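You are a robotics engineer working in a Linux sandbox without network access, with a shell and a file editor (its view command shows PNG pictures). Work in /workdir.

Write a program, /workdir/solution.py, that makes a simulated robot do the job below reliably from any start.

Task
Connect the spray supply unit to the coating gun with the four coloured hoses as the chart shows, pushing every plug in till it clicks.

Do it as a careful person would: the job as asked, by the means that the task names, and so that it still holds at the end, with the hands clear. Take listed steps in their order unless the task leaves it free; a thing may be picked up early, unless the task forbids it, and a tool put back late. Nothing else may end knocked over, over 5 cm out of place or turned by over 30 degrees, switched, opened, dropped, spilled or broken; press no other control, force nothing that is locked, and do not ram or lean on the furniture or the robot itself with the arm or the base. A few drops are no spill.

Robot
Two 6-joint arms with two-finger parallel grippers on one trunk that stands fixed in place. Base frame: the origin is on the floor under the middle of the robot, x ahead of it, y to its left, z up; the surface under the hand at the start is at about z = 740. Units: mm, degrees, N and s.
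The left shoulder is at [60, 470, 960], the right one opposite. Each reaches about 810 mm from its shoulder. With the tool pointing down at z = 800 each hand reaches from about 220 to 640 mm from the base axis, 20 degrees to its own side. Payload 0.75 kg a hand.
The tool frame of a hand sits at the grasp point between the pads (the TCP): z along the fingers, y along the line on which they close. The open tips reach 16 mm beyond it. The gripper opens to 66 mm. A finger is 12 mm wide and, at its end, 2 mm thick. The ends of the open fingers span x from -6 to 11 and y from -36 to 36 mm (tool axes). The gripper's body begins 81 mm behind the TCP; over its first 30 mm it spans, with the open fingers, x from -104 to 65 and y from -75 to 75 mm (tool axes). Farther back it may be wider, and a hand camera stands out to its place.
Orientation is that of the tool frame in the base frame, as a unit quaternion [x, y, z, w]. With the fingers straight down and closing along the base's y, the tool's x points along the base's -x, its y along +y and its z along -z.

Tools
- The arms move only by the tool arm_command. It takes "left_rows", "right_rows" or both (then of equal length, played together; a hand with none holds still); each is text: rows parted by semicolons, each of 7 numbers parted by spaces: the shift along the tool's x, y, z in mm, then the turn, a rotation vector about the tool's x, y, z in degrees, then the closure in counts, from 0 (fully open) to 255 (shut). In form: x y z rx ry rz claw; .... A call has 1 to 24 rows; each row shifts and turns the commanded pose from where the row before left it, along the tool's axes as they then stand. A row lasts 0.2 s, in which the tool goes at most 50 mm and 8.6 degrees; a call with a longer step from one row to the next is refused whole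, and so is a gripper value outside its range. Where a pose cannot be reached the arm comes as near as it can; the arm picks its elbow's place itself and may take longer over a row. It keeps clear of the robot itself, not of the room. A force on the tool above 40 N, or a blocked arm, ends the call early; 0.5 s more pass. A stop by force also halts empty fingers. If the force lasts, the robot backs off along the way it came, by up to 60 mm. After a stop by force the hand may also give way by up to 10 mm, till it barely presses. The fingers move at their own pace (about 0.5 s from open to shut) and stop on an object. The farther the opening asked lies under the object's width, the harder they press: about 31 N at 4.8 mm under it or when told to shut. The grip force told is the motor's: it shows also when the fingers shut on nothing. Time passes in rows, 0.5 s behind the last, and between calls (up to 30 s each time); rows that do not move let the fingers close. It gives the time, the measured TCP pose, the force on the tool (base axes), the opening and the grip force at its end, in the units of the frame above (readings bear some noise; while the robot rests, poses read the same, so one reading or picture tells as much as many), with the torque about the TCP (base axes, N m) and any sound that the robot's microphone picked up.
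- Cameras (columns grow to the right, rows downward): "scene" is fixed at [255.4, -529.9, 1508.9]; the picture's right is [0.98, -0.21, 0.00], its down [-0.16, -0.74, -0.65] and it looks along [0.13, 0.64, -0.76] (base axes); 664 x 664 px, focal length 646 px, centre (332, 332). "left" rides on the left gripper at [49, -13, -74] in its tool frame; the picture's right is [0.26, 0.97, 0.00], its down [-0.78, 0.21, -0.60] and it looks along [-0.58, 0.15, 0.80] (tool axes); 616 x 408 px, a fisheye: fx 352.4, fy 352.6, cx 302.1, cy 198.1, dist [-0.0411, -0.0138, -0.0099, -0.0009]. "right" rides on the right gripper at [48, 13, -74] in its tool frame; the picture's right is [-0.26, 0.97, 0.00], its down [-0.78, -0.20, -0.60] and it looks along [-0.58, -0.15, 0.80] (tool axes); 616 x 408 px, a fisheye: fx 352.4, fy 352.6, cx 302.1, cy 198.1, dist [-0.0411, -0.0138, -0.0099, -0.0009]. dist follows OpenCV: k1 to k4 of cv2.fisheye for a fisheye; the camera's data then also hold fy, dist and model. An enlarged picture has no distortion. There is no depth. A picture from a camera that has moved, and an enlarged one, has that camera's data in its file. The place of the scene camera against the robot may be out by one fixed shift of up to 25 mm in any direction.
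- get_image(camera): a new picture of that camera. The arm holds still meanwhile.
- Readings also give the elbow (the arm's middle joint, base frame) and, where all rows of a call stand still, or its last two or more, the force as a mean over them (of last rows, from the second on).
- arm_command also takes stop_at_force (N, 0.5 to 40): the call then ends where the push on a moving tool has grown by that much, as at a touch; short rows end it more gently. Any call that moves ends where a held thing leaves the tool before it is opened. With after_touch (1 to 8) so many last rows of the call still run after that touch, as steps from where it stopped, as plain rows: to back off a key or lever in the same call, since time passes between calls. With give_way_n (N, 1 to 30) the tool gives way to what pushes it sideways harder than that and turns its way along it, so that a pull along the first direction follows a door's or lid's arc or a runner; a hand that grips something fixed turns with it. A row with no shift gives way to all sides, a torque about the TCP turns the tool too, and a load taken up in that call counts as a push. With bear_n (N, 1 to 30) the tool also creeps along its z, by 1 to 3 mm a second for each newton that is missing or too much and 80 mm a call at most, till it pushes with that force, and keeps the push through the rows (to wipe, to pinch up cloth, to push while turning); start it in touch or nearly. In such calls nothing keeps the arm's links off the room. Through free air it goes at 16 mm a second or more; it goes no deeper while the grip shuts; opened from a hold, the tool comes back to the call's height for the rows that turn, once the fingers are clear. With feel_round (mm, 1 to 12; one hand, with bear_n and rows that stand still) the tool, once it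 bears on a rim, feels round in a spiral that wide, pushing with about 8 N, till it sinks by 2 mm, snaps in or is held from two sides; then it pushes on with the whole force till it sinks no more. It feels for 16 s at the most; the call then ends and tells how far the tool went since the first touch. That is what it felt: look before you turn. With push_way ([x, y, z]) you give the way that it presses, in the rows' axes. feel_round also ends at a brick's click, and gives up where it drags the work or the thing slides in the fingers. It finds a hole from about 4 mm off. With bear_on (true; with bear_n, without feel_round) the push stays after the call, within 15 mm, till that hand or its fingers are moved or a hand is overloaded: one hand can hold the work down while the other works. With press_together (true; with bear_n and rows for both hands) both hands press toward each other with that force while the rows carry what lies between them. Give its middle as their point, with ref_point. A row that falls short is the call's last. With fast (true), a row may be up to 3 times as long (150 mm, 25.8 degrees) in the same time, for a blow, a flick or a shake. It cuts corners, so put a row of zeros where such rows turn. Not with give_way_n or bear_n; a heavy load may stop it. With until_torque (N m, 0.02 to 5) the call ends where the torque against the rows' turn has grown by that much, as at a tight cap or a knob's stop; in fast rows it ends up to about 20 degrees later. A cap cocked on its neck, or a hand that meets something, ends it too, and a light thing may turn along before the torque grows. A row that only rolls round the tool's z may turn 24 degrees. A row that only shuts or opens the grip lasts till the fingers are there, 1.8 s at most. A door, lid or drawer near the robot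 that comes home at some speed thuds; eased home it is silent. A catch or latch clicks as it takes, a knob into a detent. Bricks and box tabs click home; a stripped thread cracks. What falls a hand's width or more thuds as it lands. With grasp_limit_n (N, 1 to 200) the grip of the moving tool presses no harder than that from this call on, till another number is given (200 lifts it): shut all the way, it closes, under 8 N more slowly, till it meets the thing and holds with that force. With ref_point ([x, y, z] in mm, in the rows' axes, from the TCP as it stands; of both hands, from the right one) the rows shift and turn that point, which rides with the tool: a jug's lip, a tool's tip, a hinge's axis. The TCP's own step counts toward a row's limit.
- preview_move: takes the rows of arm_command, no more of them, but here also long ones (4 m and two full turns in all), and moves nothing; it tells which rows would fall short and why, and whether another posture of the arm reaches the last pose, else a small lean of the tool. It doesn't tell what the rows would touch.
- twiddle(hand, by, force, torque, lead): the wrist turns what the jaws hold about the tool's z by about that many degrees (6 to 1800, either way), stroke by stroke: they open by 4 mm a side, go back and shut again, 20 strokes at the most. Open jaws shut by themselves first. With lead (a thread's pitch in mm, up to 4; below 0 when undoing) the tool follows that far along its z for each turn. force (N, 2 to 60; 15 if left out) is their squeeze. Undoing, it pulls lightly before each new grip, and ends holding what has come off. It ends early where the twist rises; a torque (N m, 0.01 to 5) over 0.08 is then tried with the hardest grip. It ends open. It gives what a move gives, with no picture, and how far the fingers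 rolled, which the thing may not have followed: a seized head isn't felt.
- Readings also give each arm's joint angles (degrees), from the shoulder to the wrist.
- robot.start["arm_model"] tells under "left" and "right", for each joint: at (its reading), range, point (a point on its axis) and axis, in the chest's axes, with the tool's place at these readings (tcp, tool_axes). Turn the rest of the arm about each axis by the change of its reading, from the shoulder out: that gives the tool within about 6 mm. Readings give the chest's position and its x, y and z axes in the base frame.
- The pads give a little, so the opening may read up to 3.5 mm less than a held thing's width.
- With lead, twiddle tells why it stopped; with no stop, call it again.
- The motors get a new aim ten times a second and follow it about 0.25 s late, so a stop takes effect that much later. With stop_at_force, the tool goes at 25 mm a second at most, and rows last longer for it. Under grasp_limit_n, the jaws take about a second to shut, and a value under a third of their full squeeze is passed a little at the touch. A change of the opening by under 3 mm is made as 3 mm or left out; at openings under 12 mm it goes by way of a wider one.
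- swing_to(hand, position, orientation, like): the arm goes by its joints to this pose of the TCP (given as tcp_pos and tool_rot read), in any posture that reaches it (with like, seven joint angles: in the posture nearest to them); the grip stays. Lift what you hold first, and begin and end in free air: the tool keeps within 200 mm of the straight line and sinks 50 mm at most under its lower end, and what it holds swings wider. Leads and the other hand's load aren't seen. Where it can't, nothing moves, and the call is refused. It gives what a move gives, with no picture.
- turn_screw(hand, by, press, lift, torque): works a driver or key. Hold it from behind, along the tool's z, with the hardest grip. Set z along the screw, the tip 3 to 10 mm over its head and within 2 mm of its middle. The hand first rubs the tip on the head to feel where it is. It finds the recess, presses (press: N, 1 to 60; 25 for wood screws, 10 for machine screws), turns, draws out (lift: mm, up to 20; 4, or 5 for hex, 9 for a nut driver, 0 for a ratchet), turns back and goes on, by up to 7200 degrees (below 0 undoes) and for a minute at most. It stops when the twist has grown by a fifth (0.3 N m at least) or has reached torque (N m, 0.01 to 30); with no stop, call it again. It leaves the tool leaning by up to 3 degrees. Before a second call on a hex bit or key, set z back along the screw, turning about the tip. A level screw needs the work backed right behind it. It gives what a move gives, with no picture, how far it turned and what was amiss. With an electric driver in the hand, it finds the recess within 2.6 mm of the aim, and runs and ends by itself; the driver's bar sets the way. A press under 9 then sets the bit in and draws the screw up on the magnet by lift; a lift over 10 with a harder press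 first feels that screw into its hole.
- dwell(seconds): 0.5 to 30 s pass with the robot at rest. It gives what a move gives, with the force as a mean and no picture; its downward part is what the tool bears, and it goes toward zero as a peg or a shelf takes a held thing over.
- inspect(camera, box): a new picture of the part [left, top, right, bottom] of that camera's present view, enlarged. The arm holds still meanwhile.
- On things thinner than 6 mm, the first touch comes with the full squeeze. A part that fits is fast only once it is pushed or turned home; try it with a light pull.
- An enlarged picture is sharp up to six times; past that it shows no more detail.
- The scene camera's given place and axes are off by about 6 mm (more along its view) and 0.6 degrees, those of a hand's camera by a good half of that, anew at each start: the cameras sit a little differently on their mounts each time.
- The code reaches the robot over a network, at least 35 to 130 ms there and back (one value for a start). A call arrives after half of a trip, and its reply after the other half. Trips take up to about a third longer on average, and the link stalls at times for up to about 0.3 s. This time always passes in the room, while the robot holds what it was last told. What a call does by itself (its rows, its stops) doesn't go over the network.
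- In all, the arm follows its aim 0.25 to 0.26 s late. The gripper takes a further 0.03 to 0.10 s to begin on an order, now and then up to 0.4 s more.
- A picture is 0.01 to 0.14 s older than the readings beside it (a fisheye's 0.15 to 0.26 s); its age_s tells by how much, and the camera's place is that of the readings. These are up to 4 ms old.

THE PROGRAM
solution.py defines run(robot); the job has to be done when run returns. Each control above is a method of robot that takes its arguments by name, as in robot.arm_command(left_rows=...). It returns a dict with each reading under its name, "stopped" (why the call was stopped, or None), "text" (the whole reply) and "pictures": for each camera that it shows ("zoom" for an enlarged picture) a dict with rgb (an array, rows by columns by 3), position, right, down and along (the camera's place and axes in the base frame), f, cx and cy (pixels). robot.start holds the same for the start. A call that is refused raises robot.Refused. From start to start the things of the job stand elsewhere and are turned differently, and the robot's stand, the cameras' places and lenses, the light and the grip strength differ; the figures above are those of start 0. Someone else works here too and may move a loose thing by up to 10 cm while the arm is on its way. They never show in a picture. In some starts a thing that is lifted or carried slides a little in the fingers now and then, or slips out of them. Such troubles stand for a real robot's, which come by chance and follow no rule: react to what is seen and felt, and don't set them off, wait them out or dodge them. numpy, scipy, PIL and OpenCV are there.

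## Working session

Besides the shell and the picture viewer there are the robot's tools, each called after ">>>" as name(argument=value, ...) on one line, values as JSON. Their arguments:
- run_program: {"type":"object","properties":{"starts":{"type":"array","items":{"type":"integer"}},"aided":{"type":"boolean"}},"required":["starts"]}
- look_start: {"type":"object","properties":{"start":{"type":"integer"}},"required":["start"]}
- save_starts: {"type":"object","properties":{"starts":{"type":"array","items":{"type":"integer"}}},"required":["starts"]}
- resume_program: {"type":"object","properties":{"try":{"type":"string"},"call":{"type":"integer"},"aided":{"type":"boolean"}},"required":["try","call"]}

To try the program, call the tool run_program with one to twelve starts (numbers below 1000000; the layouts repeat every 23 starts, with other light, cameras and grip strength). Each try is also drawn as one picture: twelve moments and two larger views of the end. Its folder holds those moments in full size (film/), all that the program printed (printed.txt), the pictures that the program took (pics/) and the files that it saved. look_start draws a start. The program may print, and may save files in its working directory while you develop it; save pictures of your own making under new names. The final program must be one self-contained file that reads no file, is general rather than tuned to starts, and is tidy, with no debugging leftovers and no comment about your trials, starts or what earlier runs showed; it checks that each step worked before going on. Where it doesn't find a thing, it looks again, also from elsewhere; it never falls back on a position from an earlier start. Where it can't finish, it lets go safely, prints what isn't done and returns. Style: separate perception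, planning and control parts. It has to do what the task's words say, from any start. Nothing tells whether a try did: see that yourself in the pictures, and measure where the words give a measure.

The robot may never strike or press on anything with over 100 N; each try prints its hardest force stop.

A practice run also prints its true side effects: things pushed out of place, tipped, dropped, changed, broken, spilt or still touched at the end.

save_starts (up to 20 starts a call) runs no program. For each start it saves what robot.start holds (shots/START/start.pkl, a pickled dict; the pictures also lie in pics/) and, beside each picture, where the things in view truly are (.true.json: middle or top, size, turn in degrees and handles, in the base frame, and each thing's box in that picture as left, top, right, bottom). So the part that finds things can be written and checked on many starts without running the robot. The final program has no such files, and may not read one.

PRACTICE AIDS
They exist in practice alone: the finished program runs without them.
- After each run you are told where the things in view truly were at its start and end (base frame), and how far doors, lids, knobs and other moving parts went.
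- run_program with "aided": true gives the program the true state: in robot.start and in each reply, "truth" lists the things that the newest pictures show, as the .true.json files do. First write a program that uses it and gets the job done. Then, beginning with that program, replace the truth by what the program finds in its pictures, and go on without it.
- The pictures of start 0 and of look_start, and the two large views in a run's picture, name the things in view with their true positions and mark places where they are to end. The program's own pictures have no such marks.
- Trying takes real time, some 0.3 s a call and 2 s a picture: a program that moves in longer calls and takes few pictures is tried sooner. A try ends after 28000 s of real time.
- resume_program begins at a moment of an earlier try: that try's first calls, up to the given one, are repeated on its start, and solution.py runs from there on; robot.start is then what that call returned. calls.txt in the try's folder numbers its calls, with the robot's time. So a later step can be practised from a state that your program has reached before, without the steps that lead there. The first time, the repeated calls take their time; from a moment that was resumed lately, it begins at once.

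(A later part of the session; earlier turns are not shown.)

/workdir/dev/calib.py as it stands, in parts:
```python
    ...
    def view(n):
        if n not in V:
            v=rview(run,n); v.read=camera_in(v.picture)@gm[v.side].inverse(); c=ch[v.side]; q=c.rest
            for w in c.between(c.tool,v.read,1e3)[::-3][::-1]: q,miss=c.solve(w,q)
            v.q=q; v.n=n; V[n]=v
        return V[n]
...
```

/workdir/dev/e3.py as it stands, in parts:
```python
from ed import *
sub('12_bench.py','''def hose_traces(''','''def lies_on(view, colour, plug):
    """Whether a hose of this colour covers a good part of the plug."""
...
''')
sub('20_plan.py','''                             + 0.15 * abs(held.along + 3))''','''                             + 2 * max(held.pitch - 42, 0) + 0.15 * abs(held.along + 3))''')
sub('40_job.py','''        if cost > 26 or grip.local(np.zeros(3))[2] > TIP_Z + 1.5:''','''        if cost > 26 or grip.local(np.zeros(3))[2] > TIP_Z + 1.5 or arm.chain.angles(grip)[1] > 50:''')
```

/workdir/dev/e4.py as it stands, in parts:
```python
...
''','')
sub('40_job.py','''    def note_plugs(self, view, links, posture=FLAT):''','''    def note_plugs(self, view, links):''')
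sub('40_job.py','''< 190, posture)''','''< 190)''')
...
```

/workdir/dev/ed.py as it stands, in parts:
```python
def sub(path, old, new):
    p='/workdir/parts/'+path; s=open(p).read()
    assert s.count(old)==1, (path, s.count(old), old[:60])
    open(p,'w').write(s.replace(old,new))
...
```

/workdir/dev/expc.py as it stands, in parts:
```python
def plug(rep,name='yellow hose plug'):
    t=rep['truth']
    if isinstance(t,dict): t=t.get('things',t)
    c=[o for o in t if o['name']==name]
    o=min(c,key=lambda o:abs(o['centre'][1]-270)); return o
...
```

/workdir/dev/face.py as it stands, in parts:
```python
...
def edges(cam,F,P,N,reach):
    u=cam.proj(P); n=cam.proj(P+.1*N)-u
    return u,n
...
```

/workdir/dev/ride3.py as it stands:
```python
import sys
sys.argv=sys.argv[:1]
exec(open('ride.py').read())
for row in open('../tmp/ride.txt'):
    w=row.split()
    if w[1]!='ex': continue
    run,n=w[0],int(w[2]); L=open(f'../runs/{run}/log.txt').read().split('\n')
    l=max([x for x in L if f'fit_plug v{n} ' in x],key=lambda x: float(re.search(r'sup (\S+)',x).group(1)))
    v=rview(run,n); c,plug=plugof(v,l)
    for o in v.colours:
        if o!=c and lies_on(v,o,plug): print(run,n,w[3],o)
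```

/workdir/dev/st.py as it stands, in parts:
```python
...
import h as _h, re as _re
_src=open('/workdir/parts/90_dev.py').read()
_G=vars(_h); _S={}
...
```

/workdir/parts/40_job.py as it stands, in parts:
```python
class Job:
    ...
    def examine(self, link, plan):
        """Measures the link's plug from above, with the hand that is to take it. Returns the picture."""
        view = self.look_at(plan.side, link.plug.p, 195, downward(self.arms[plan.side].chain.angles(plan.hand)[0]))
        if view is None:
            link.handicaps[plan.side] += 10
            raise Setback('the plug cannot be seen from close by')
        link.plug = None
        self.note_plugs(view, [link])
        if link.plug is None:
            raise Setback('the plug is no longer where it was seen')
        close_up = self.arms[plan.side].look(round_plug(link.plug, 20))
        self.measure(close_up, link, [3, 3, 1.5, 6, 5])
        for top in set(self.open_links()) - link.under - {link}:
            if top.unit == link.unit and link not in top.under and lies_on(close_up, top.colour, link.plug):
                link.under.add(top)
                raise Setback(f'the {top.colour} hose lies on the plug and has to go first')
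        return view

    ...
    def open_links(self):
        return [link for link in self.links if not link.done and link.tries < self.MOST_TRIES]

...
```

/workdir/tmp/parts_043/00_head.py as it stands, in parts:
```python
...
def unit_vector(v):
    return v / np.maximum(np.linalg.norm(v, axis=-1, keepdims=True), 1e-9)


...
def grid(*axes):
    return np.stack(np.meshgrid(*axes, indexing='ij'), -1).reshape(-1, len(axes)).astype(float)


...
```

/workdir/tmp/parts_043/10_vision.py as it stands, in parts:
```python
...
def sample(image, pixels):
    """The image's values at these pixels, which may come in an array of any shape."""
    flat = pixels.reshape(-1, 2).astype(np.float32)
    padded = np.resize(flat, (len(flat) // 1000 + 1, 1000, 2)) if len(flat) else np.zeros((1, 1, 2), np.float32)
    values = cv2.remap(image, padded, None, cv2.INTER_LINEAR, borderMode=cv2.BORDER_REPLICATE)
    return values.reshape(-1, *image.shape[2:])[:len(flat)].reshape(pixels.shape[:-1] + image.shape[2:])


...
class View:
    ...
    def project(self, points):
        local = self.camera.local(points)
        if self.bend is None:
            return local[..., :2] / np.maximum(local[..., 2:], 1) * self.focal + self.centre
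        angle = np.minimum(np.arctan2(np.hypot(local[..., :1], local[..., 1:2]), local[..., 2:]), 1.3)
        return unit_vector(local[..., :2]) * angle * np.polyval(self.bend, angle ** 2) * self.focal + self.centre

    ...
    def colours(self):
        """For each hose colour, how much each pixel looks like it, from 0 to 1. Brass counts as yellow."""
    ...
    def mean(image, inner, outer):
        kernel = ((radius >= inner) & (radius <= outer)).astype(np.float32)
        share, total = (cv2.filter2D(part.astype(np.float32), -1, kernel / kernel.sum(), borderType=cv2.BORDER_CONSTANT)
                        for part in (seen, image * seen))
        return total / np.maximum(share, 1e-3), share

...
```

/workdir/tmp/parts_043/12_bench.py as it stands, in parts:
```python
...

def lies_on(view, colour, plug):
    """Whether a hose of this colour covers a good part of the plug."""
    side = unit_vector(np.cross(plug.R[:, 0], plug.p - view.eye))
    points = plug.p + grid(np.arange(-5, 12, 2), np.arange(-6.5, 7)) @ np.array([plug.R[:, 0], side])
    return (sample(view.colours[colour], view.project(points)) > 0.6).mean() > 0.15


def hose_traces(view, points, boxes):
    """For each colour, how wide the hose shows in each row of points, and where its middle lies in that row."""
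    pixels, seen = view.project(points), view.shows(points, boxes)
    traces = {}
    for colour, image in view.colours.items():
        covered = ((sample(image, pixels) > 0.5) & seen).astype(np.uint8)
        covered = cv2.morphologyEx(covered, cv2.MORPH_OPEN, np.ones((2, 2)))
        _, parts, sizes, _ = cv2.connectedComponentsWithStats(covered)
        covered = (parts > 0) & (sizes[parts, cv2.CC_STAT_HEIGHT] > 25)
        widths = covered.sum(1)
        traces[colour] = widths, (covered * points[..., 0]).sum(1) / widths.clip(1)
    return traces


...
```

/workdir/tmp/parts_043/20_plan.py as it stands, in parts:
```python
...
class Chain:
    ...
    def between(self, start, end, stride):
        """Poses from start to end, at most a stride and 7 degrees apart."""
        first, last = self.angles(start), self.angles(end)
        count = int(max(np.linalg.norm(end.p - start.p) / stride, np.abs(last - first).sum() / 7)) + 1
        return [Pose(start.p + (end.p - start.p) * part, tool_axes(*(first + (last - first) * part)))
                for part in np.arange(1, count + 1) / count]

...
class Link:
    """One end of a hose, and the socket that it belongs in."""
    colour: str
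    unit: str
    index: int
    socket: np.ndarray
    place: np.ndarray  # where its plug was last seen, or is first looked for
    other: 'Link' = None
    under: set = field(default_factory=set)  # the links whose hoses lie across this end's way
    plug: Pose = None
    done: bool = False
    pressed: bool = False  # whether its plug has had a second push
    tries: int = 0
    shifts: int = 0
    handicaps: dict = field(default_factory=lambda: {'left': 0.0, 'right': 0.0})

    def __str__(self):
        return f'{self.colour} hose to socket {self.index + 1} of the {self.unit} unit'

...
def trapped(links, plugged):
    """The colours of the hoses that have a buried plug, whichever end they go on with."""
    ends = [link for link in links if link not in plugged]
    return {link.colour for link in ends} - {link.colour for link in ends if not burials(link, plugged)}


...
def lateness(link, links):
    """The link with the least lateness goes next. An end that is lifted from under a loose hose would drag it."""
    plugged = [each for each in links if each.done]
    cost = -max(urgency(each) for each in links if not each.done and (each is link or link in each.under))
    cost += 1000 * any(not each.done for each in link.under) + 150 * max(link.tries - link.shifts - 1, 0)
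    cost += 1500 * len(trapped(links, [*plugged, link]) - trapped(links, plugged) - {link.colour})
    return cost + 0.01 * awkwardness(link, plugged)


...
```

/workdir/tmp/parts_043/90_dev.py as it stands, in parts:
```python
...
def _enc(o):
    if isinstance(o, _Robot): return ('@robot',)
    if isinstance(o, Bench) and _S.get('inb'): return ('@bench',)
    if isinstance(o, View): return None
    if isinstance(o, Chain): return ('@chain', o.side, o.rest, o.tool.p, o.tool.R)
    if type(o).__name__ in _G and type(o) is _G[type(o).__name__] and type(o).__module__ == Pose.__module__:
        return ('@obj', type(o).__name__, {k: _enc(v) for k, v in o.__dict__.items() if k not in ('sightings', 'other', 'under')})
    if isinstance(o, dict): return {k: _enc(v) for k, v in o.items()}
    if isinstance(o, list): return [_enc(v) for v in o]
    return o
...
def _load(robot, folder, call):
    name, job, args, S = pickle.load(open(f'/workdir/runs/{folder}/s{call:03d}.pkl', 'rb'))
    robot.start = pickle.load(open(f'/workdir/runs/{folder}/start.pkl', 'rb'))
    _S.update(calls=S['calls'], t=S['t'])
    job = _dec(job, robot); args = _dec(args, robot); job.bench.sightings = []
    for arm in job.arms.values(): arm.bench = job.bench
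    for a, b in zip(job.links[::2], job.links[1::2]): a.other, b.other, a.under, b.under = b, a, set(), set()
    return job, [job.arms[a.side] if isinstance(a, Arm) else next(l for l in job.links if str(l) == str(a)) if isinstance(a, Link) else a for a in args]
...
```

```bash
cd /workdir/dev && grep -l "def lies_on" ../parts/* && python - <<'EOF'
from ed import *
between('12_bench.py','def lies_on(','def hose_traces(', '''def lies_on(view, colour, plug):
    """Whether a hose of this colour covers a part of the plug, across it or along one of its edges."""
    side = unit_vector(np.cross(plug.R[:, 0], plug.p - view.eye))
    lines = grid(np.linspace(-7.3, 7.3, 9), np.arange(-5, 12)).reshape(9, -1, 2) @ np.array([side, plug.R[:, 0]])
    return (sample(view.colours[colour], view.project(plug.p + lines)) > 0.6).mean(1).max() > 0.33


''')
sub('40_job.py', """        for top in set(self.open_links()) - link.under - {link}:
            if top.unit == link.unit and link not in top.under and lies_on(close_up, top.colour, link.plug):
                link.under.add(top)
""", """        for top in set(self.open_links()) - link.pinned_by - {link}:
            if top.unit == link.unit and lies_on(close_up, top.colour, link.plug):
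                link.pinned_by.add(top)
""")
sub('20_plan.py', """    plug: Pose = None
    done""", """    pinned_by: set = field(default_factory=set)  # those whose hoses lie on its plug
    plug: Pose = None
    done""")
sub('20_plan.py', """    cost += 1500 * len(trapped(""", """    cost += 3500 * any(not each.done for each in link.pinned_by)
    cost += 1500 * len(trapped(""")
sub('90_dev.py', "'other', 'under')", "'other', 'under', 'pinned_by')")
sub('90_dev.py', "a.other, b.other, a.under, b.under = b, a, set(), set()", "a.other, b.other, a.under, b.under, a.pinned_by, b.pinned_by = b, a, set(), set(), set(), set()")
EOF
python ride3.py; cd .. && dev/mk.sh; sed -n 129,164p runs/043_start1056/log.txt | cut -c1-200
```

```text
../parts/12_bench.py
040_start1031 252 red_3_supply_1_ blue
042_start1031 237 red_3_supply_1_ blue
043_start1054 239 red_3_supply_1_ blue
2064 solution.py
130.2 #81   plan right Grasp(skew=0, pitch=30, roll=0, along=-3, opening=28) cost 1.8 True 61
130.2 #81   spot (array([ 367.1, -180.6,  748.5]), np.float64(-83.26934673968961))
134.9 #82   r move [ 319.  -158.8  793.8] [-83.3  30.    0. ] err [-1.1  2.9  0.9] [ 0.3 -0.3  0.5] F [1.  3.9 5.4] open 28.1
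134.9 #83   fit_plug v83 yellow [ 321.7 -179.9  751.1] head -83.1 tilt -0.3 moved [ 0.1  0.7 -2.2] inhand [ 1.6  0.2 49.9] pitch 30.2 sup 0.91 match 0.77 
136.7 #84   r move [ 320.1 -167.   776. ] [-83.1  30.    0. ] err [0.3 0.9 0.8] [ 0.3 -0.1 -0.1] F [1.9 4.4 4.9] open 28.1
137.9 #85   r move [ 321.2 -175.9  760.4] [-83.1  30.    0. ] err [-0.3  0.7 -0. ] [0.3 0.  0. ] F [2.3 4.5 6. ] open 28.1
139.2 #86   r grip 0 15.1
140.6 #87   r move [ 318.4 -148.8  808.3] [-83.2  29.8   0.3] err [ 1.1  1.  -0.4] [-0.2 -0.4 -0.2] F [ 0.3 -2.6 -8.8] open 15.1
141.4 #89   fit_plug v89 yellow [ 320.2 -151.6  797.4] head -83.6 tilt 0.5 moved [ 0.3  0.2 -1. ] inhand [ 1.9  0.3 10.9] pitch 29.4 sup 0.83 match 0.47 
146.5 #90   r move [452.3  24.9 795.5] [ 1.6 31.9 25. ] err [ -5.5  -5.6 -20.4] [-1.9  1.1  0.3] F [-10.4 -13.4   7.4] open 15.1
146.5 #91   fit_plug v91 yellow [451.   23.9 766. ] head 0.0 tilt 0.9 moved [-0.  -0.  -0.1] inhand [ 1.9  0.3 10.9] pitch 29.3 sup 0.79 match 0.68 
146.5 #91   fit_ring v91 [508.6  22.6 791.7] guess [512.1  22.  790.5] sup 0.81
148.5 #92   r move [465.9  17.9 800.5] [ 1.9 31.9 24.8] err [ -2.7  -2.8 -14.9] [-1.   0.9 -0.2] F [-0.7  0.5 -8.1] open 15.1
148.5 #93   fit_plug v93 yellow [467.3  19.6 776.9] head -0.1 tilt 1.1 moved [ 0.1  0.  -0. ] inhand [ 1.9  0.3 11. ] pitch 29.3 sup 0.81 match 0.66 
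148.5 #93   PUSH socket [508.8  22.1 792.3] sup 0.78 vs bench [-3.3  0.1  1.8] roll 25 grip [-3.7 -0.2 10.5] [ 0.8 29.3 -0.5]
150.6 #94   r move [479.   17.4 802. ] [ 1.9 31.9 24.8] err [-1.5 -0.8 -2.9] [-0.2  0.2 -0. ] F [-2.8 -4.  -7.4] open 15.1
153.3 #95   r move [479.   17.4 802. ] [ 1.9 31.9 24.8] err [-2.1 -1.1 -7.7] [-0.6  0.2  0.1] F [-13.6 -15.7   5.1] open 15.1
156.1 #96   r move [479.   17.4 802. ] [ 1.9 31.9 24.8] err [-1.4 -1.3 -3.2] [-0.2  0.1  0.1] F [-13.6 -16.4   4.2] open 15.1
157.7 #97   r move [487.5  17.4 802. ] [ 1.9 31.9 24.8] err [-3.   0.4 -3.3] [-0.4  0.2  0.1] F [-15.3 -17.4   5.6] open 13.9
159.4 #98   r push 17 off [-4.7  0.6 -2.2] [-0.   0.3 -0.2] dq [ 2.  2.  2. -2.  0.  6.] F [ 2.1  3.7 -2.4] [] 
160.5 #99     ['heard: snap'] stopped in row 3 (right hand): the force on the tool passed its limit at 40 N (the readings are from after the stop); the commanded pose is now the measured one
160.5 #99   r push 20 off [-1.7  0.5 -1.5] [-0.   0.4 -0.3] dq [-0.  5. -6.  6.  4. -2.] F [ 3.7  2.2 -1. ] ['snap'] stopped in row 3 (right hand): the force on the tool passed its limit at 40 N (the 
162.3 #100   r push 12 off [-1.4  0.4 -1.9] [0.1 0.1 0.1] dq [ 1.  2.  2. -2. -4.  3.] F [13.1 15.9 -8.4] ['snap'] 
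164.5 #101   r grip 26 25.8
165.8 #102   r move [456.4  -8.5 853.3] [ 1.9 31.9 24.8] err [ 0.5  2.9 12.8] [ 1.1 -0.9  0.1] F [10.  10.  -7.1] open 25.8
171.4 #104   r move [ 270. -500.  990.] [ 0. -0.  0.] err [1.3 0.5 4.5] [ 0.2 -1.3  0.6] F [  0.8   1.2 -10.5] open 25.8
173.8 #105   l move [327.7 332.4 957.6] [  0. -18.   0.] err [-1.8  0.8 -5. ] [ 0.6  0.6 -0.3] F [-13.3   6.6  -3.8] open 65.8
173.8 #106   found v106 white [409.  336.8 748.5] head 89 match 0.94 
173.8 #106   found v106 blue [501.4 370.9 748.5] head 91 match 0.93 
173.8 #106   found v106 red [452.4 270.8 748.5] head 95 match 0.91 
177.0 #107   l move [270. 500. 990.] [ 0. -0.  0.] err [-2.6 -0.6 -1.9] [-0.1  0.6  0.4] F [12.9  0.9  4.3] open 65.8
181.0 #108   r move [322.3 -55.1 968.6] [  0. -18.   0.] err [-0.8  0.3 -7.9] [-0.4  0.5 -0.1] F [-16.  -19.9  -5.8] open 65.8
181.0 #109   found v109 white [ 461.5 -176.3  748.5] head -78 match 0.92 
181.0 #109   found v109 blue [ 375.3 -118.6  748.5] head -118 match 0.95 
184.2 #110   r move [ 322.3 -170.1  968.6] [  0. -18.   0.] err [ 1.7  0.9 -4.1] [-0.5  0.6 -0.1] F [14.7 13.6  1.5] open 65.8
184.2 #111   found v111 red [ 435.6 -240.2  748.5] head -96 match 0.95 
```

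>>> run_program(starts=[1054,1077,1058,1059,1060,1061,1062,1063,1064,1065,1066,1067])

```text
start 1054: the program ran to its end; ended at 792 s after 473 calls; force stops 5, the hardest at 40 N; side effects: none; picture: runs/044_start1054/film.png
truly, at the start (base frame, mm): blue spray hose middle [382.0, 134.0, 748.0]; blue hose plug middle [336.0, 383.0, 748.0], turned 23.0 degrees; blue hose plug middle [371.0, -120.0, 748.0], turned 177.0 degrees; yellow spray hose middle [246.0, 128.0, 744.0]; yellow hose plug middle [236.0, 385.0, 747.0], turned 2.0 degrees; yellow hose plug middle [256.0, -128.0, 747.0], turned -178.0 degrees; red spray hose middle [417.0, -20.0, 745.0]; red hose plug middle [435.0, 229.0, 748.0], turned -19.0 degrees; red hose plug middle [452.0, -272.0, 748.0], turned -170.0 degrees; white spray hose middle [344.0, 105.0, 744.0]; white hose plug middle [398.0, 356.0, 747.0], turned -12.0 degrees; white hose plug middle [297.0, -147.0, 747.0], turned 169.0 degrees; hose chart middle [711.0, -34.0, 885.0], turned -92.0 degrees
truly, at the end (base frame, mm): blue spray hose middle [344.0, 93.0, 767.0]; blue hose plug middle [440.0, 163.0, 797.0], turned -132.0 degrees; blue hose plug middle [444.0, -73.0, 789.0], turned -91.0 degrees; yellow spray hose middle [317.0, 117.0, 766.0]; yellow hose plug middle [443.0, 218.0, 789.0], turned -90.0 degrees; yellow hose plug middle [443.0, 19.0, 790.0], turned -89.0 degrees; red spray hose middle [323.0, 46.0, 759.0]; red hose plug middle [320.0, 293.0, 750.0], turned -4.0 degrees; red hose plug middle [444.0, -119.0, 790.0], turned -89.0 degrees; white spray hose middle [314.0, 56.0, 769.0]; white hose plug middle [444.0, 126.0, 790.0], turned -90.0 degrees; white hose plug middle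 [443.0, -27.0, 790.0], turned -90.0 degrees; basket top plate middle [352.0, -500.0, 752.0], turned -90.0 degrees; brass basket nut middle [462.0, -420.0, 746.0], turned 90.0 degrees; brass basket nut middle [462.0, -475.0, 746.0], turned 90.0 degrees; brass basket nut middle [462.0, -530.0, 746.0], turned 90.0 degrees
blue hose to socket 1 of the supply unit: the plug was not found
blue hose to socket 1 of the supply unit: the plug was not found
blue hose to socket 1 of the supply unit: the plug was not found
blue hose to socket 1 of the supply unit: the plug was not found
blue hose to socket 1 of the supply unit: the plug was not found
blue hose to socket 1 of the supply unit: the plug was not found
CUT
real 1321 s from 00:54:38, sim 792 s, 473 calls {'arm_command': array([270. , 748.3]), 'get_image': array([140. , 315.9]), 'inspect': array([36. , 89.6]), 'preview_move': array([13. , 11.5]), 'swing_to': array([14., 17.])}

start 1077: the program ran to its end; ended at 483 s after 296 calls; force stops 6, the hardest at 40 N; side effects: none; picture: runs/044_start1077/film.png
truly, at the start (base frame, mm): blue spray hose middle [382.0, 134.0, 748.0]; blue hose plug middle [336.0, 383.0, 748.0], turned 23.0 degrees; blue hose plug middle [371.0, -120.0, 748.0], turned 177.0 degrees; yellow spray hose middle [246.0, 128.0, 744.0]; yellow hose plug middle [236.0, 385.0, 747.0], turned 2.0 degrees; yellow hose plug middle [256.0, -128.0, 747.0], turned -178.0 degrees; red spray hose middle [417.0, -20.0, 745.0]; red hose plug middle [435.0, 229.0, 748.0], turned -19.0 degrees; red hose plug middle [452.0, -272.0, 748.0], turned -170.0 degrees; white spray hose middle [344.0, 105.0, 744.0]; white hose plug middle [398.0, 356.0, 747.0], turned -12.0 degrees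; white hose plug middle [297.0, -147.0, 747.0], turned 169.0 degrees
truly, at the end (base frame, mm): blue spray hose middle [335.0, 98.0, 769.0]; blue hose plug middle [443.0, 263.0, 790.0], turned -87.0 degrees; blue hose plug middle [443.0, -72.0, 790.0], turned -93.0 degrees; yellow spray hose middle [331.0, 131.0, 769.0]; yellow hose plug middle [444.0, 218.0, 790.0], turned -91.0 degrees; yellow hose plug middle [444.0, 18.0, 790.0], turned -88.0 degrees; red spray hose middle [335.0, 46.0, 770.0]; red hose plug middle [444.0, 172.0, 790.0], turned -91.0 degrees; red hose plug middle [444.0, -119.0, 790.0], turned -91.0 degrees; white spray hose middle [336.0, 94.0, 770.0]; white hose plug middle [444.0, 126.0, 790.0], turned -92.0 degrees; white hose plug middle [444.0, -27.0, 790.0], turned -90.0 degrees; basket top plate middle [352.0, -500.0, 752.0], turned -90.0 degrees; brass basket nut middle [462.0, -530.0, 746.0], turned 90.0 degrees; brass basket nut middle [462.0, -475.0, 746.0], turned 90.0 degrees; brass basket nut middle [462.0, -420.0, 746.0], turned 90.0 degrees
real 976 s from 00:53:02, sim 483 s, 296 calls {'arm_command': array([166. , 565.1]), 'get_image': array([ 41. , 108.2]), 'inspect': array([ 54. , 144.8]), 'preview_move': array([17. , 19.2]), 'swing_to': array([18. , 26.3])}

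start 1058: the program ran to its end; ended at 491 s after 302 calls; force stops 9, the hardest at 40 N; side effects: none; picture: runs/044_start1058/film.png
truly, at the start (base frame, mm): blue spray hose middle [459.0, 17.0, 744.0]; blue hose plug middle [479.0, 273.0, 747.0], turned -5.0 degrees; blue hose plug middle [439.0, -240.0, 747.0], turned 176.0 degrees; yellow spray hose middle [299.0, 88.0, 744.0]; yellow hose plug middle [302.0, 345.0, 747.0], turned -1.0 degrees; yellow hose plug middle [296.0, -169.0, 747.0], turned 179.0 degrees; red spray hose middle [431.0, 92.0, 744.0]; red hose plug middle [444.0, 348.0, 747.0], turned 2.0 degrees; red hose plug middle [408.0, -164.0, 747.0], turned 177.0 degrees; white spray hose middle [401.0, 160.0, 746.0]; white hose plug middle [369.0, 415.0, 748.0], turned -178.0 degrees; white hose plug middle [468.0, -86.0, 748.0], turned 19.0 degrees; brass basket nut middle [512.0, -370.0, 746.0], turned 90.0 degrees
truly, at the end (base frame, mm): blue spray hose middle [390.0, 144.0, 764.0]; blue hose plug middle [494.0, 313.0, 790.0], turned -88.0 degrees; blue hose plug middle [493.0, -23.0, 790.0], turned -91.0 degrees; yellow spray hose middle [375.0, 146.0, 768.0]; yellow hose plug middle [493.0, 268.0, 790.0], turned -89.0 degrees; yellow hose plug middle [494.0, 69.0, 790.0], turned -89.0 degrees; red spray hose middle [386.0, 96.0, 766.0]; red hose plug middle [494.0, 222.0, 790.0], turned -90.0 degrees; red hose plug middle [494.0, -69.0, 790.0], turned -91.0 degrees; white spray hose middle [365.0, 95.0, 770.0]; white hose plug middle [494.0, 176.0, 790.0], turned -67.0 degrees; white hose plug middle [493.0, 22.0, 789.0], turned 95.0 degrees; basket top plate middle [402.0, -450.0, 752.0], turned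 -90.0 degrees; basket frame middle [492.0, -620.0, 788.0], turned -90.0 degrees; brass basket nut middle [512.0, -480.0, 746.0], turned 90.0 degrees; brass basket nut middle [512.0, -425.0, 746.0], turned 90.0 degrees
real 963 s from 00:53:02, sim 491 s, 302 calls {'arm_command': array([171. , 534.7]), 'get_image': array([ 43., 131.]), 'inspect': array([ 54. , 143.3]), 'preview_move': array([16. , 17.3]), 'swing_to': array([18. , 19.7])}

start 1059: the program ran to its end; ended at 510 s after 317 calls; force stops 5, the hardest at 40 N; side effects: none; picture: runs/044_start1059/film.png
truly, at the start (base frame, mm): blue spray hose middle [452.0, -99.0, 744.0]; blue hose plug middle [433.0, 157.0, 747.0], turned 4.0 degrees; blue hose plug middle [471.0, -355.0, 747.0], turned -175.0 degrees; yellow spray hose middle [298.0, 50.0, 744.0]; yellow hose plug middle [294.0, 307.0, 747.0], turned 1.0 degrees; yellow hose plug middle [301.0, -206.0, 747.0], turned -179.0 degrees; red spray hose middle [469.0, 6.0, 744.0]; red hose plug middle [458.0, 262.0, 747.0], turned 2.0 degrees; red hose plug middle [481.0, -251.0, 747.0], turned -177.0 degrees; white spray hose middle [353.0, -9.0, 744.0]; white hose plug middle [343.0, 248.0, 747.0], turned 2.0 degrees; white hose plug middle [363.0, -265.0, 747.0], turned -178.0 degrees
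truly, at the end (base frame, mm): blue spray hose middle [390.0, 49.0, 766.0]; blue hose plug middle [494.0, 214.0, 790.0], turned -89.0 degrees; blue hose plug middle [494.0, -122.0, 790.0], turned -91.0 degrees; yellow spray hose middle [370.0, 47.0, 767.0]; yellow hose plug middle [494.0, 168.0, 790.0], turned -89.0 degrees; yellow hose plug middle [494.0, -31.0, 790.0], turned -89.0 degrees; red spray hose middle [385.0, -2.0, 766.0]; red hose plug middle [494.0, 122.0, 790.0], turned -90.0 degrees; red hose plug middle [494.0, -169.0, 790.0], turned -90.0 degrees; white spray hose middle [364.0, -3.0, 768.0]; white hose plug middle [494.0, 76.0, 790.0], turned -90.0 degrees; white hose plug middle [494.0, -77.0, 790.0], turned -89.0 degrees; basket top plate middle [402.0, -550.0, 752.0], turned -90.0 degrees; brass basket nut middle [512.0, -525.0, 746.0], turned 90.0 degrees; brass basket nut middle [512.0, -470.0, 746.0], turned 90.0 degrees; brass basket nut middle [512.0, -580.0, 746.0], turned 90.0 degrees
real 980 s from 00:53:43, sim 510 s, 317 calls {'arm_command': array([180. , 536.6]), 'get_image': array([ 43. , 127.6]), 'inspect': array([ 56. , 149.3]), 'preview_move': array([18. , 19.6]), 'swing_to': array([20. , 22.5])}

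start 1060: the program ran to its end; ended at 481 s after 310 calls; force stops 6, the hardest at 40 N; side effects: none; picture: runs/044_start1060/film.png
truly, at the start (base frame, mm): blue spray hose middle [400.0, 44.0, 746.0]; blue hose plug middle [404.0, 300.0, 747.0], turned 0.0 degrees; blue hose plug middle [413.0, -213.0, 747.0], turned -172.0 degrees; yellow spray hose middle [253.0, 8.0, 744.0]; yellow hose plug middle [261.0, 265.0, 747.0], turned -2.0 degrees; yellow hose plug middle [246.0, -248.0, 747.0], turned 178.0 degrees; red spray hose middle [425.0, -63.0, 744.0]; red hose plug middle [375.0, 188.0, 747.0], turned 9.0 degrees; red hose plug middle [482.0, -314.0, 747.0], turned -164.0 degrees; white spray hose middle [288.0, 138.0, 744.0]; white hose plug middle [295.0, 395.0, 747.0], turned -1.0 degrees; white hose plug middle [282.0, -119.0, 747.0], turned 179.0 degrees; hose chart middle [679.0, 51.0, 885.0], turned -90.0 degrees; brass basket nut middle [462.0, -420.0, 746.0], turned 90.0 degrees
truly, at the end (base frame, mm): blue spray hose middle [343.0, 92.0, 768.0]; blue hose plug middle [444.0, 264.0, 789.0], turned 90.0 degrees; blue hose plug middle [444.0, -73.0, 789.0], turned 90.0 degrees; yellow spray hose middle [322.0, 94.0, 766.0]; yellow hose plug middle [444.0, 218.0, 790.0], turned -89.0 degrees; yellow hose plug middle [444.0, 19.0, 790.0], turned -89.0 degrees; red spray hose middle [332.0, 40.0, 765.0]; red hose plug middle [443.0, 172.0, 790.0], turned -90.0 degrees; red hose plug middle [444.0, -119.0, 789.0], turned -91.0 degrees; white spray hose middle [315.0, 43.0, 768.0]; white hose plug middle [444.0, 126.0, 790.0], turned -91.0 degrees; white hose plug middle [443.0, -27.0, 790.0], turned -89.0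 degrees; basket top plate middle [352.0, -500.0, 752.0], turned -90.0 degrees; brass basket nut middle [462.0, -530.0, 746.0], turned 90.0 degrees; brass basket nut middle [462.0, -475.0, 746.0], turned 90.0 degrees; brass basket nut middle [462.0, -420.0, 746.0], turned 90.0 degrees
real 932 s from 00:54:29, sim 481 s, 310 calls {'arm_command': array([179. , 534.8]), 'get_image': array([ 42. , 109.5]), 'inspect': array([ 54. , 132.7]), 'preview_move': array([17., 16.]), 'swing_to': array([18. , 22.7])}

start 1061: the program ran to its end; ended at 451 s after 283 calls; force stops 11, the hardest at 40 N; side effects: none; picture: runs/044_start1061/film.png
truly, at the start (base frame, mm): blue spray hose middle [353.0, 1.0, 747.0]; blue hose plug middle [385.0, 255.0, 748.0], turned -7.0 degrees; blue hose plug middle [344.0, -256.0, 748.0], turned -177.0 degrees; yellow spray hose middle [351.0, 8.0, 746.0]; yellow hose plug middle [292.0, 257.0, 747.0], turned 10.0 degrees; yellow hose plug middle [425.0, -238.0, 748.0], turned -163.0 degrees; red spray hose middle [459.0, 102.0, 744.0]; red hose plug middle [407.0, 353.0, 747.0], turned 12.0 degrees; red hose plug middle [512.0, -149.0, 747.0], turned -168.0 degrees; white spray hose middle [358.0, 72.0, 746.0]; white hose plug middle [334.0, 328.0, 747.0], turned 6.0 degrees; white hose plug middle [361.0, -183.0, 748.0], turned 175.0 degrees
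truly, at the end (base frame, mm): blue spray hose middle [389.0, 144.0, 772.0]; blue hose plug middle [493.0, 313.0, 790.0], turned -87.0 degrees; blue hose plug middle [494.0, -23.0, 790.0], turned -92.0 degrees; yellow spray hose middle [374.0, 142.0, 765.0]; yellow hose plug middle [494.0, 267.0, 790.0], turned -88.0 degrees; yellow hose plug middle [494.0, 69.0, 790.0], turned -89.0 degrees; red spray hose middle [384.0, 97.0, 766.0]; red hose plug middle [493.0, -68.0, 789.0], turned -90.0 degrees; white spray hose middle [365.0, 100.0, 765.0]; white hose plug middle [494.0, 23.0, 789.0], turned -88.0 degrees; basket top plate middle [402.0, -450.0, 752.0], turned -90.0 degrees; basket frame middle [492.0, -620.0, 788.0], turned -90.0 degrees; brass basket nut middle [512.0, -480.0, 746.0], turned 90.0 degrees; brass basket nut middle [512.0, -425.0, 746.0], turned 90.0 degrees; brass basket nut middle [512.0, -370.0, 746.0], turned 90.0 degrees; basket hanger rod middle [587.0, -450.0, 790.0], turned 90.0 degrees
real 955 s from 00:53:04, sim 451 s, 283 calls {'arm_command': array([165. , 572.3]), 'get_image': array([ 37., 108.]), 'inspect': array([ 52. , 128.3]), 'preview_move': array([13. , 12.8]), 'swing_to': array([16. , 20.7])}

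start 1062: the program ran to its end; ended at 628 s after 410 calls; force stops 9, the hardest at 40 N; side effects: none; picture: runs/044_start1062/film.png
truly, at the start (base frame, mm): blue spray hose middle [484.0, 142.0, 748.0]; blue hose plug middle [447.0, 396.0, 748.0], turned -164.0 degrees; blue hose plug middle [493.0, -114.0, 747.0], turned -2.0 degrees; yellow spray hose middle [301.0, 146.0, 744.0]; yellow hose plug middle [306.0, 402.0, 747.0], turned -1.0 degrees; yellow hose plug middle [296.0, -111.0, 747.0], turned 179.0 degrees; red spray hose middle [402.0, 58.0, 744.0]; red hose plug middle [413.0, 315.0, 747.0], turned -2.0 degrees; red hose plug middle [391.0, -198.0, 747.0], turned 178.0 degrees; white spray hose middle [450.0, 237.0, 744.0]; white hose plug middle [482.0, 492.0, 747.0], turned -7.0 degrees; white hose plug middle [432.0, -19.0, 747.0], turned -179.0 degrees
truly, at the end (base frame, mm): blue spray hose middle [393.0, 191.0, 765.0]; blue hose plug middle [494.0, 364.0, 790.0], turned 91.0 degrees; blue hose plug middle [494.0, 27.0, 790.0], turned 88.0 degrees; yellow spray hose middle [368.0, 213.0, 766.0]; yellow hose plug middle [493.0, 318.0, 790.0], turned -90.0 degrees; yellow hose plug middle [494.0, 118.0, 790.0], turned -88.0 degrees; red spray hose middle [345.0, 160.0, 758.0]; red hose plug middle [494.0, 272.0, 790.0], turned -90.0 degrees; red hose plug middle [413.0, -17.0, 749.0], turned -110.0 degrees; white spray hose middle [364.0, 161.0, 768.0]; white hose plug middle [494.0, 226.0, 790.0], turned -90.0 degrees; white hose plug middle [492.0, 73.0, 789.0], turned -91.0 degrees; basket top plate middle [402.0, -400.0, 752.0], turned -90.0 degrees; basket frame middle [492.0, -570.0, 788.0],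 turned -90.0 degrees; glass basket tube middle [422.0, -723.0, 787.0], turned -90.0 degrees; brass basket nut middle [512.0, -430.0, 746.0], turned 90.0 degrees
white hose to socket 2 of the gun unit: the left arm did not get to its place
white hose to socket 4 of the supply unit: the plug lies badly in the fingers
blue hose to socket 3 of the gun unit: the left arm did not get to its place
blue hose to socket 3 of the gun unit: the fingers are 0 mm apart, so they do not hold the plug
red hose to socket 4 of the gun unit: the plug is no longer home
white hose to socket 2 of the gun unit: the plug is no longer home
CUT
real 1267 s from 00:54:43, sim 625 s, 410 calls {'arm_command': array([232. , 741.7]), 'get_image': array([ 51. , 129.8]), 'inspect': array([ 80. , 186.5]), 'preview_move': array([23. , 25.7]), 'swing_to': array([24. , 29.2])}

start 1063: the program ran to its end; ended at 529 s after 318 calls; force stops 10, the hardest at 40 N; side effects: none; picture: runs/044_start1063/film.png
truly, at the start (base frame, mm): blue spray hose middle [334.0, 65.0, 744.0]; blue hose plug middle [355.0, 321.0, 747.0], turned -1.0 degrees; blue hose plug middle [289.0, -187.0, 747.0], turned 167.0 degrees; yellow spray hose middle [240.0, 134.0, 744.0]; yellow hose plug middle [244.0, 391.0, 747.0], turned -1.0 degrees; yellow hose plug middle [236.0, -123.0, 747.0], turned 179.0 degrees; red spray hose middle [410.0, 226.0, 747.0]; red hose plug middle [446.0, 480.0, 748.0], turned 1.0 degrees; red hose plug middle [338.0, -21.0, 748.0], turned 168.0 degrees; white spray hose middle [412.0, 143.0, 744.0]; white hose plug middle [399.0, 399.0, 747.0], turned 3.0 degrees; white hose plug middle [426.0, -113.0, 747.0], turned -177.0 degrees
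truly, at the end (base frame, mm): blue spray hose middle [341.0, 186.0, 767.0]; blue hose plug middle [443.0, 364.0, 790.0], turned -88.0 degrees; blue hose plug middle [443.0, 28.0, 791.0], turned -92.0 degrees; yellow spray hose middle [317.0, 205.0, 766.0]; yellow hose plug middle [443.0, 318.0, 790.0], turned -88.0 degrees; yellow hose plug middle [444.0, 119.0, 790.0], turned -90.0 degrees; red spray hose middle [354.0, 156.0, 768.0]; red hose plug middle [443.0, 273.0, 790.0], turned -93.0 degrees; red hose plug middle [444.0, -19.0, 790.0], turned 86.0 degrees; white spray hose middle [314.0, 156.0, 770.0]; white hose plug middle [443.0, 226.0, 790.0], turned -90.0 degrees; white hose plug middle [444.0, 73.0, 790.0], turned -90.0 degrees; basket top plate middle [352.0, -400.0, 752.0], turned -90.0 degrees; basket frame middle [442.0, -570.0, 788.0], turned -90.0 degrees; glass basket tube middle [372.0, -723.0, 787.0], turned -90.0 degrees; brass basket nut middle [462.0, -430.0, 746.0], turned 90.0 degrees
real 986 s from 00:53:45, sim 529 s, 318 calls {'arm_command': array([186. , 559.8]), 'get_image': array([ 44. , 121.9]), 'inspect': array([ 55. , 139.6]), 'preview_move': array([15. , 17.8]), 'swing_to': array([18. , 22.1])}

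start 1064: the program ran to its end; ended at 477 s after 315 calls; force stops 10, the hardest at 40 N; side effects: none; picture: runs/044_start1064/film.png
truly, at the start (base frame, mm): blue spray hose middle [412.0, 41.0, 744.0]; blue hose plug middle [393.0, 297.0, 747.0], turned 4.0 degrees; blue hose plug middle [431.0, -215.0, 747.0], turned -176.0 degrees; yellow spray hose middle [228.0, 93.0, 744.0]; yellow hose plug middle [227.0, 350.0, 747.0], turned 0.0 degrees; yellow hose plug middle [229.0, -164.0, 747.0], turned -180.0 degrees; red spray hose middle [379.0, 172.0, 744.0]; red hose plug middle [373.0, 429.0, 747.0], turned 1.0 degrees; red hose plug middle [384.0, -85.0, 747.0], turned -179.0 degrees; white spray hose middle [270.0, 158.0, 744.0]; white hose plug middle [265.0, 415.0, 747.0], turned 1.0 degrees; white hose plug middle [275.0, -99.0, 747.0], turned -179.0 degrees; brass basket nut middle [462.0, -370.0, 746.0], turned 90.0 degrees; hose chart middle [691.0, 194.0, 885.0], turned -87.0 degrees
truly, at the end (base frame, mm): blue spray hose middle [339.0, 149.0, 769.0]; blue hose plug middle [444.0, 314.0, 790.0], turned -89.0 degrees; blue hose plug middle [443.0, -23.0, 790.0], turned -91.0 degrees; yellow spray hose middle [321.0, 145.0, 767.0]; yellow hose plug middle [444.0, 268.0, 790.0], turned -89.0 degrees; yellow hose plug middle [444.0, 69.0, 790.0], turned -89.0 degrees; red spray hose middle [335.0, 93.0, 764.0]; red hose plug middle [444.0, 222.0, 790.0], turned -90.0 degrees; red hose plug middle [443.0, -68.0, 790.0], turned -94.0 degrees; white spray hose middle [314.0, 95.0, 768.0]; white hose plug middle [444.0, 176.0, 790.0], turned -90.0 degrees; white hose plug middle [444.0, 23.0, 790.0], turned -88.0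 degrees; basket top plate middle [352.0, -450.0, 752.0], turned -90.0 degrees; basket frame middle [442.0, -620.0, 788.0], turned -90.0 degrees; brass basket nut middle [462.0, -480.0, 746.0], turned 90.0 degrees; brass basket nut middle [462.0, -425.0, 746.0], turned 90.0 degrees
real 975 s from 00:53:39, sim 477 s, 315 calls {'arm_command': array([178. , 534.9]), 'get_image': array([ 45., 124.]), 'inspect': array([ 55. , 143.1]), 'preview_move': array([18. , 19.9]), 'swing_to': array([19. , 22.3])}

start 1065: the program ran to its end; ended at 478 s after 300 calls; force stops 6, the hardest at 40 N; side effects: none; picture: runs/044_start1065/film.png
truly, at the start (base frame, mm): blue spray hose middle [396.0, -4.0, 744.0]; blue hose plug middle [336.0, 245.0, 747.0], turned 13.0 degrees; blue hose plug middle [454.0, -254.0, 747.0], turned -168.0 degrees; yellow spray hose middle [246.0, 45.0, 744.0]; yellow hose plug middle [234.0, 301.0, 747.0], turned 3.0 degrees; yellow hose plug middle [258.0, -212.0, 747.0], turned -177.0 degrees; red spray hose middle [437.0, 102.0, 745.0]; red hose plug middle [430.0, 359.0, 747.0], turned 6.0 degrees; red hose plug middle [418.0, -153.0, 748.0], turned 171.0 degrees; white spray hose middle [304.0, 45.0, 744.0]; white hose plug middle [291.0, 301.0, 747.0], turned 3.0 degrees; white hose plug middle [316.0, -212.0, 747.0], turned -177.0 degrees; hose chart middle [717.0, 28.0, 885.0], turned -87.0 degrees
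truly, at the end (base frame, mm): blue spray hose middle [338.0, 96.0, 768.0]; blue hose plug middle [444.0, 264.0, 790.0], turned -89.0 degrees; blue hose plug middle [444.0, -73.0, 790.0], turned -91.0 degrees; yellow spray hose middle [327.0, 95.0, 772.0]; yellow hose plug middle [443.0, 218.0, 790.0], turned -91.0 degrees; yellow hose plug middle [444.0, 19.0, 790.0], turned -89.0 degrees; red spray hose middle [336.0, 44.0, 764.0]; red hose plug middle [444.0, 172.0, 790.0], turned -89.0 degrees; red hose plug middle [444.0, -119.0, 790.0], turned -91.0 degrees; white spray hose middle [315.0, 59.0, 766.0]; white hose plug middle [443.0, 126.0, 790.0], turned -90.0 degrees; white hose plug middle [444.0, -27.0, 790.0], turned -90.0 degrees; basket top plate middle [352.0, -500.0, 752.0], turned -90.0 degrees; brass basket nut middle [462.0, -475.0, 746.0], turned 90.0 degrees; brass basket nut middle [462.0, -530.0, 746.0], turned 90.0 degrees; brass basket nut middle [462.0, -420.0, 746.0], turned 90.0 degrees
real 926 s from 00:54:38, sim 478 s, 300 calls {'arm_command': array([170., 516.]), 'get_image': array([ 41. , 111.4]), 'inspect': array([ 54. , 136.5]), 'preview_move': array([17. , 19.2]), 'swing_to': array([18., 19.])}

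start 1066: the program ran to its end; ended at 534 s after 341 calls; force stops 5, the hardest at 40 N; side effects: none; picture: runs/044_start1066/film.png
truly, at the start (base frame, mm): blue spray hose middle [320.0, -45.0, 744.0]; blue hose plug middle [313.0, 211.0, 747.0], turned 4.0 degrees; blue hose plug middle [321.0, -302.0, 747.0], turned -179.0 degrees; yellow spray hose middle [294.0, 122.0, 744.0]; yellow hose plug middle [297.0, 379.0, 747.0], turned 0.0 degrees; yellow hose plug middle [297.0, -135.0, 747.0], turned -178.0 degrees; red spray hose middle [489.0, 28.0, 744.0]; red hose plug middle [474.0, 285.0, 747.0], turned 3.0 degrees; red hose plug middle [503.0, -228.0, 747.0], turned -177.0 degrees; white spray hose middle [357.0, 40.0, 744.0]; white hose plug middle [329.0, 292.0, 747.0], turned 1.0 degrees; white hose plug middle [446.0, -197.0, 747.0], turned -148.0 degrees
truly, at the end (base frame, mm): blue spray hose middle [389.0, 92.0, 780.0]; blue hose plug middle [494.0, 264.0, 790.0], turned 91.0 degrees; blue hose plug middle [494.0, -73.0, 790.0], turned 89.0 degrees; yellow spray hose middle [369.0, 127.0, 765.0]; yellow hose plug middle [494.0, 218.0, 789.0], turned -92.0 degrees; yellow hose plug middle [493.0, 18.0, 790.0], turned -86.0 degrees; red spray hose middle [380.0, 36.0, 769.0]; red hose plug middle [494.0, 172.0, 790.0], turned -90.0 degrees; red hose plug middle [494.0, -119.0, 790.0], turned -90.0 degrees; white spray hose middle [364.0, 56.0, 772.0]; white hose plug middle [494.0, 126.0, 790.0], turned -90.0 degrees; white hose plug middle [494.0, -27.0, 790.0], turned -89.0 degrees; basket top plate middle [402.0, -500.0, 752.0], turned -90.0 degrees; brass basket nut middle [512.0, -475.0, 746.0],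 turned 90.0 degrees; brass basket nut middle [512.0, -530.0, 746.0], turned 90.0 degrees; brass basket nut middle [512.0, -420.0, 746.0], turned 90.0 degrees
real 1105 s from 00:53:03, sim 534 s, 341 calls {'arm_command': array([198. , 646.3]), 'get_image': array([ 43., 127.]), 'inspect': array([ 58. , 149.6]), 'preview_move': array([20. , 21.5]), 'swing_to': array([22. , 27.9])}

start 1067: the program ran to its end; ended at 520 s after 323 calls; force stops 7, the hardest at 40 N; side effects: none; picture: runs/044_start1067/film.png
truly, at the start (base frame, mm): blue spray hose middle [410.0, 154.0, 744.0]; blue hose plug middle [402.0, 409.0, 747.0], turned -1.0 degrees; blue hose plug middle [442.0, -101.0, 747.0], turned -172.0 degrees; yellow spray hose middle [242.0, 0.0, 744.0]; yellow hose plug middle [236.0, 256.0, 747.0], turned 1.0 degrees; yellow hose plug middle [248.0, -257.0, 747.0], turned -179.0 degrees; red spray hose middle [384.0, 81.0, 744.0]; red hose plug middle [386.0, 338.0, 747.0], turned 0.0 degrees; red hose plug middle [366.0, -174.0, 747.0], turned 172.0 degrees; white spray hose middle [292.0, 96.0, 744.0]; white hose plug middle [308.0, 352.0, 747.0], turned -3.0 degrees; white hose plug middle [277.0, -161.0, 747.0], turned 176.0 degrees; hose chart middle [687.0, 84.0, 885.0], turned -99.0 degrees
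truly, at the end (base frame, mm): blue spray hose middle [342.0, 99.0, 764.0]; blue hose plug middle [443.0, 264.0, 790.0], turned -88.0 degrees; blue hose plug middle [444.0, -73.0, 790.0], turned -90.0 degrees; yellow spray hose middle [319.0, 97.0, 769.0]; yellow hose plug middle [444.0, 218.0, 790.0], turned -90.0 degrees; yellow hose plug middle [444.0, 19.0, 790.0], turned -90.0 degrees; red spray hose middle [337.0, 48.0, 764.0]; red hose plug middle [444.0, 172.0, 790.0], turned -90.0 degrees; red hose plug middle [444.0, -118.0, 790.0], turned -92.0 degrees; white spray hose middle [314.0, 51.0, 768.0]; white hose plug middle [443.0, 126.0, 789.0], turned -91.0 degrees; white hose plug middle [444.0, -27.0, 790.0], turned -90.0 degrees; basket top plate middle [352.0, -500.0, 752.0], turned -90.0 degrees; brass basket nut middle [462.0, -475.0, 746.0], turned 90.0 degrees; brass basket nut middle [462.0, -530.0, 746.0], turned 90.0 degrees; brass basket nut middle [462.0, -420.0, 746.0], turned 90.0 degrees
blue hose to socket 3 of the gun unit: the plug lies badly in the fingers
real 1007 s from 00:53:43, sim 520 s, 323 calls {'arm_command': array([186. , 573.3]), 'get_image': array([ 41. , 115.3]), 'inspect': array([ 57. , 147.8]), 'preview_move': array([19., 21.]), 'swing_to': array([20. , 23.8])}
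```

```bash
cd /workdir && grep -n "CONNECT\|PRINT\|plan \|pop\|thud\|found\|crossings \[(" runs/044_start1054/log.txt | cut -c1-150 | sed -n 1,75p
```

```text
76: 78.0 #40   found v40 red [ 459.9 -266.   748.5] head -77 match 0.94 
77: 78.0 #40   found v40 blue [ 378.3 -114.   748.5] head -94 match 0.79 
78: 78.0 #40   found v40 white [ 305.  -141.6  748.5] head -100 match 0.93 
79: 78.0 #40   found v40 yellow [ 263.7 -123.3  748.5] head -87 match 0.95 
82: 81.7 #42   found v42 blue [ 376.4 -114.8  748.5] head -93 match 0.90 
83: 81.7 #42   found v42 white [ 303.  -142.3  748.5] head -99 match 0.94 
84: 81.7 #42   found v42 yellow [ 261.7 -124.1  748.5] head -87 match 0.95 
87: 85.4 #44   found v44 yellow [ 260.3 -122.1  748.5] head -86 match 0.95 
88: 85.4 #44   crossings [('red', 'blue', np.float64(98.38802820933086))]
91: 94.9 #47   found v47 red [440.3 232.4 748.5] head 70 match 0.95 
92: 94.9 #47   found v47 yellow [ 260.7 -128.3  748.5] head -88 match 0.95 
93: 94.9 #47   found v47 yellow [240.2 386.3 748.5] head 92 match 0.93 
94: 94.9 #47   crossings [('red', 'blue', np.float64(91.38802820933086)), ('blue', 'red', np.float64(150.38802820933086))]
96: 98.2 #49   found v49 white [400.1 358.9 748.5] head 79 match 0.93 
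97: 98.2 #49   crossings [('blue', 'red', np.float64(149.38802820933086)), ('blue', 'white', np.float64(276.38802820933086))]
99:100.9 #51   found v51 blue [335.9 386.9 748.5] head 114 match 0.94 
100:100.9 #51   crossings [('blue', 'white', np.float64(274.38802820933086))]
101:100.9 #51 CONNECT yellow hose to socket 1 of the gun unit 1 PRESHIFT
102:100.9 #51   plan right Grasp(skew=0, pitch=0, roll=0, along=0, opening=26) cost 0.5 False 0
105:108.2 #54   found v54 yellow [ 262.7 -123.2  748.5] head -88 match 0.95 
107:108.2 #56   plan right Grasp(skew=0, pitch=0, roll=0, along=0, opening=26) cost 0.4 False 239
120:132.2 #70 CONNECT yellow hose to socket 2 of the supply unit 1 
123:138.3 #73   found v73 yellow [235.8 333.4 748.5] head 105 match 0.95 
124:138.3 #74   plan left Grasp(skew=0, pitch=22, roll=10, along=-3, opening=28) cost 2.9 True 0
126:144.3 #76   found v76 yellow [235.9 330.9 748.5] head 105 match 0.95 
128:144.3 #78   plan left Grasp(skew=0, pitch=22, roll=10, along=-3, opening=28) cost 2.9 True 0
161:179.4 #99 CONNECT yellow hose to socket 1 of the gun unit 2 
164:186.3 #102   found v102 yellow [ 348.7 -197.5  748.5] head -75 match 0.91 
165:186.3 #103   plan right Grasp(skew=0, pitch=22, roll=0, along=-3, opening=28) cost 0.8 True 0
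167:190.6 #105   found v105 yellow [ 349.4 -197.3  748.5] head -76 match 0.95 
169:190.6 #107   plan right Grasp(skew=0, pitch=22, roll=0, along=-3, opening=28) cost 0.8 True 108
199:230.4 #131   found v131 red [436.4 232.6 748.5] head 65 match 0.78 
200:230.4 #131   found v131 blue [336.1 386.9 748.5] head 114 match 0.94 
201:230.4 #131   found v131 white [398.5 360.3 748.5] head 78 match 0.95 
204:238.3 #134   found v134 blue [ 376.  -114.9  748.5] head -93 match 0.91 
205:238.3 #134   found v134 white [ 302.8 -142.3  748.5] head -99 match 0.94 
207:241.8 #136   found v136 red [ 460.7 -265.7  748.5] head -77 match 0.95 
208:241.8 #136 CONNECT white hose to socket 2 of the gun unit 1 
209:241.8 #137   plan right Grasp(skew=0, pitch=22, roll=0, along=-3, opening=28) cost 0.2 True 0
211:247.2 #139   found v139 white [ 303.5 -142.2  748.5] head -101 match 0.95 
213:247.2 #141   plan right Grasp(skew=0, pitch=22, roll=0, along=-3, opening=28) cost 0.2 True 14
237:282.5 #162 CONNECT blue hose to socket 3 of the gun unit 1 
238:282.5 #163   plan right Grasp(skew=10, pitch=22, roll=0, along=-3, opening=28) cost 1.4 True 0
240:288.4 #165   found v165 blue [ 372.7 -113.9  748.5] head -93 match 0.95 
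242:288.4 #167   plan right Grasp(skew=0, pitch=22, roll=0, along=-3, opening=28) cost 0.6 True 101
266:321.0 #187 CONNECT red hose to socket 4 of the gun unit 1 
267:321.0 #188   plan right Grasp(skew=0, pitch=22, roll=0, along=-3, opening=28) cost 0.0 True 0
269:326.9 #190   found v190 red [ 460.1 -271.8  748.5] head -68 match 0.95 
271:326.9 #192   plan right Grasp(skew=0, pitch=22, roll=0, along=-3, opening=28) cost 0.0 True 0
293:354.2 #210 CONNECT white hose to socket 4 of the supply unit 1 
296:360.5 #213   found v213 white [401.5 392.1 748.5] head 63 match 0.93 
297:360.5 #214   plan left Grasp(skew=0, pitch=22, roll=0, along=-3, opening=28) cost 0.0 True 0
299:365.5 #216   found v216 white [400.4 395.  748.5] head 63 match 0.95 
301:365.5 #218   plan left Grasp(skew=-10, pitch=22, roll=0, along=-3, opening=28) cost 1.2 True 129
325:394.1 #238   found v238 red [323.  297.8 748.5] head 85 match 0.95 
343:443.2 #269 CONNECT blue hose to socket 1 of the supply unit 1 
363:501.2 #303 PRINT blue hose to socket 1 of the supply unit: the plug was not found
364:501.2 #303 CONNECT blue hose to socket 1 of the supply unit 2 
384:559.1 #337 PRINT blue hose to socket 1 of the supply unit: the plug was not found
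385:559.1 #337 CONNECT blue hose to socket 1 of the supply unit 3 
405:617.0 #371 PRINT blue hose to socket 1 of the supply unit: the plug was not found
406:617.0 #371 CONNECT blue hose to socket 1 of the supply unit 4 
426:675.5 #405 PRINT blue hose to socket 1 of the supply unit: the plug was not found
427:675.5 #405 CONNECT blue hose to socket 1 of the supply unit 5 
447:733.8 #439 PRINT blue hose to socket 1 of the supply unit: the plug was not found
448:733.8 #439 CONNECT blue hose to socket 1 of the supply unit 6 
468:791.7 #473 PRINT blue hose to socket 1 of the supply unit: the plug was not found
469:791.7 #473 CONNECT blue hose to socket 1 of the supply unit 7 
```

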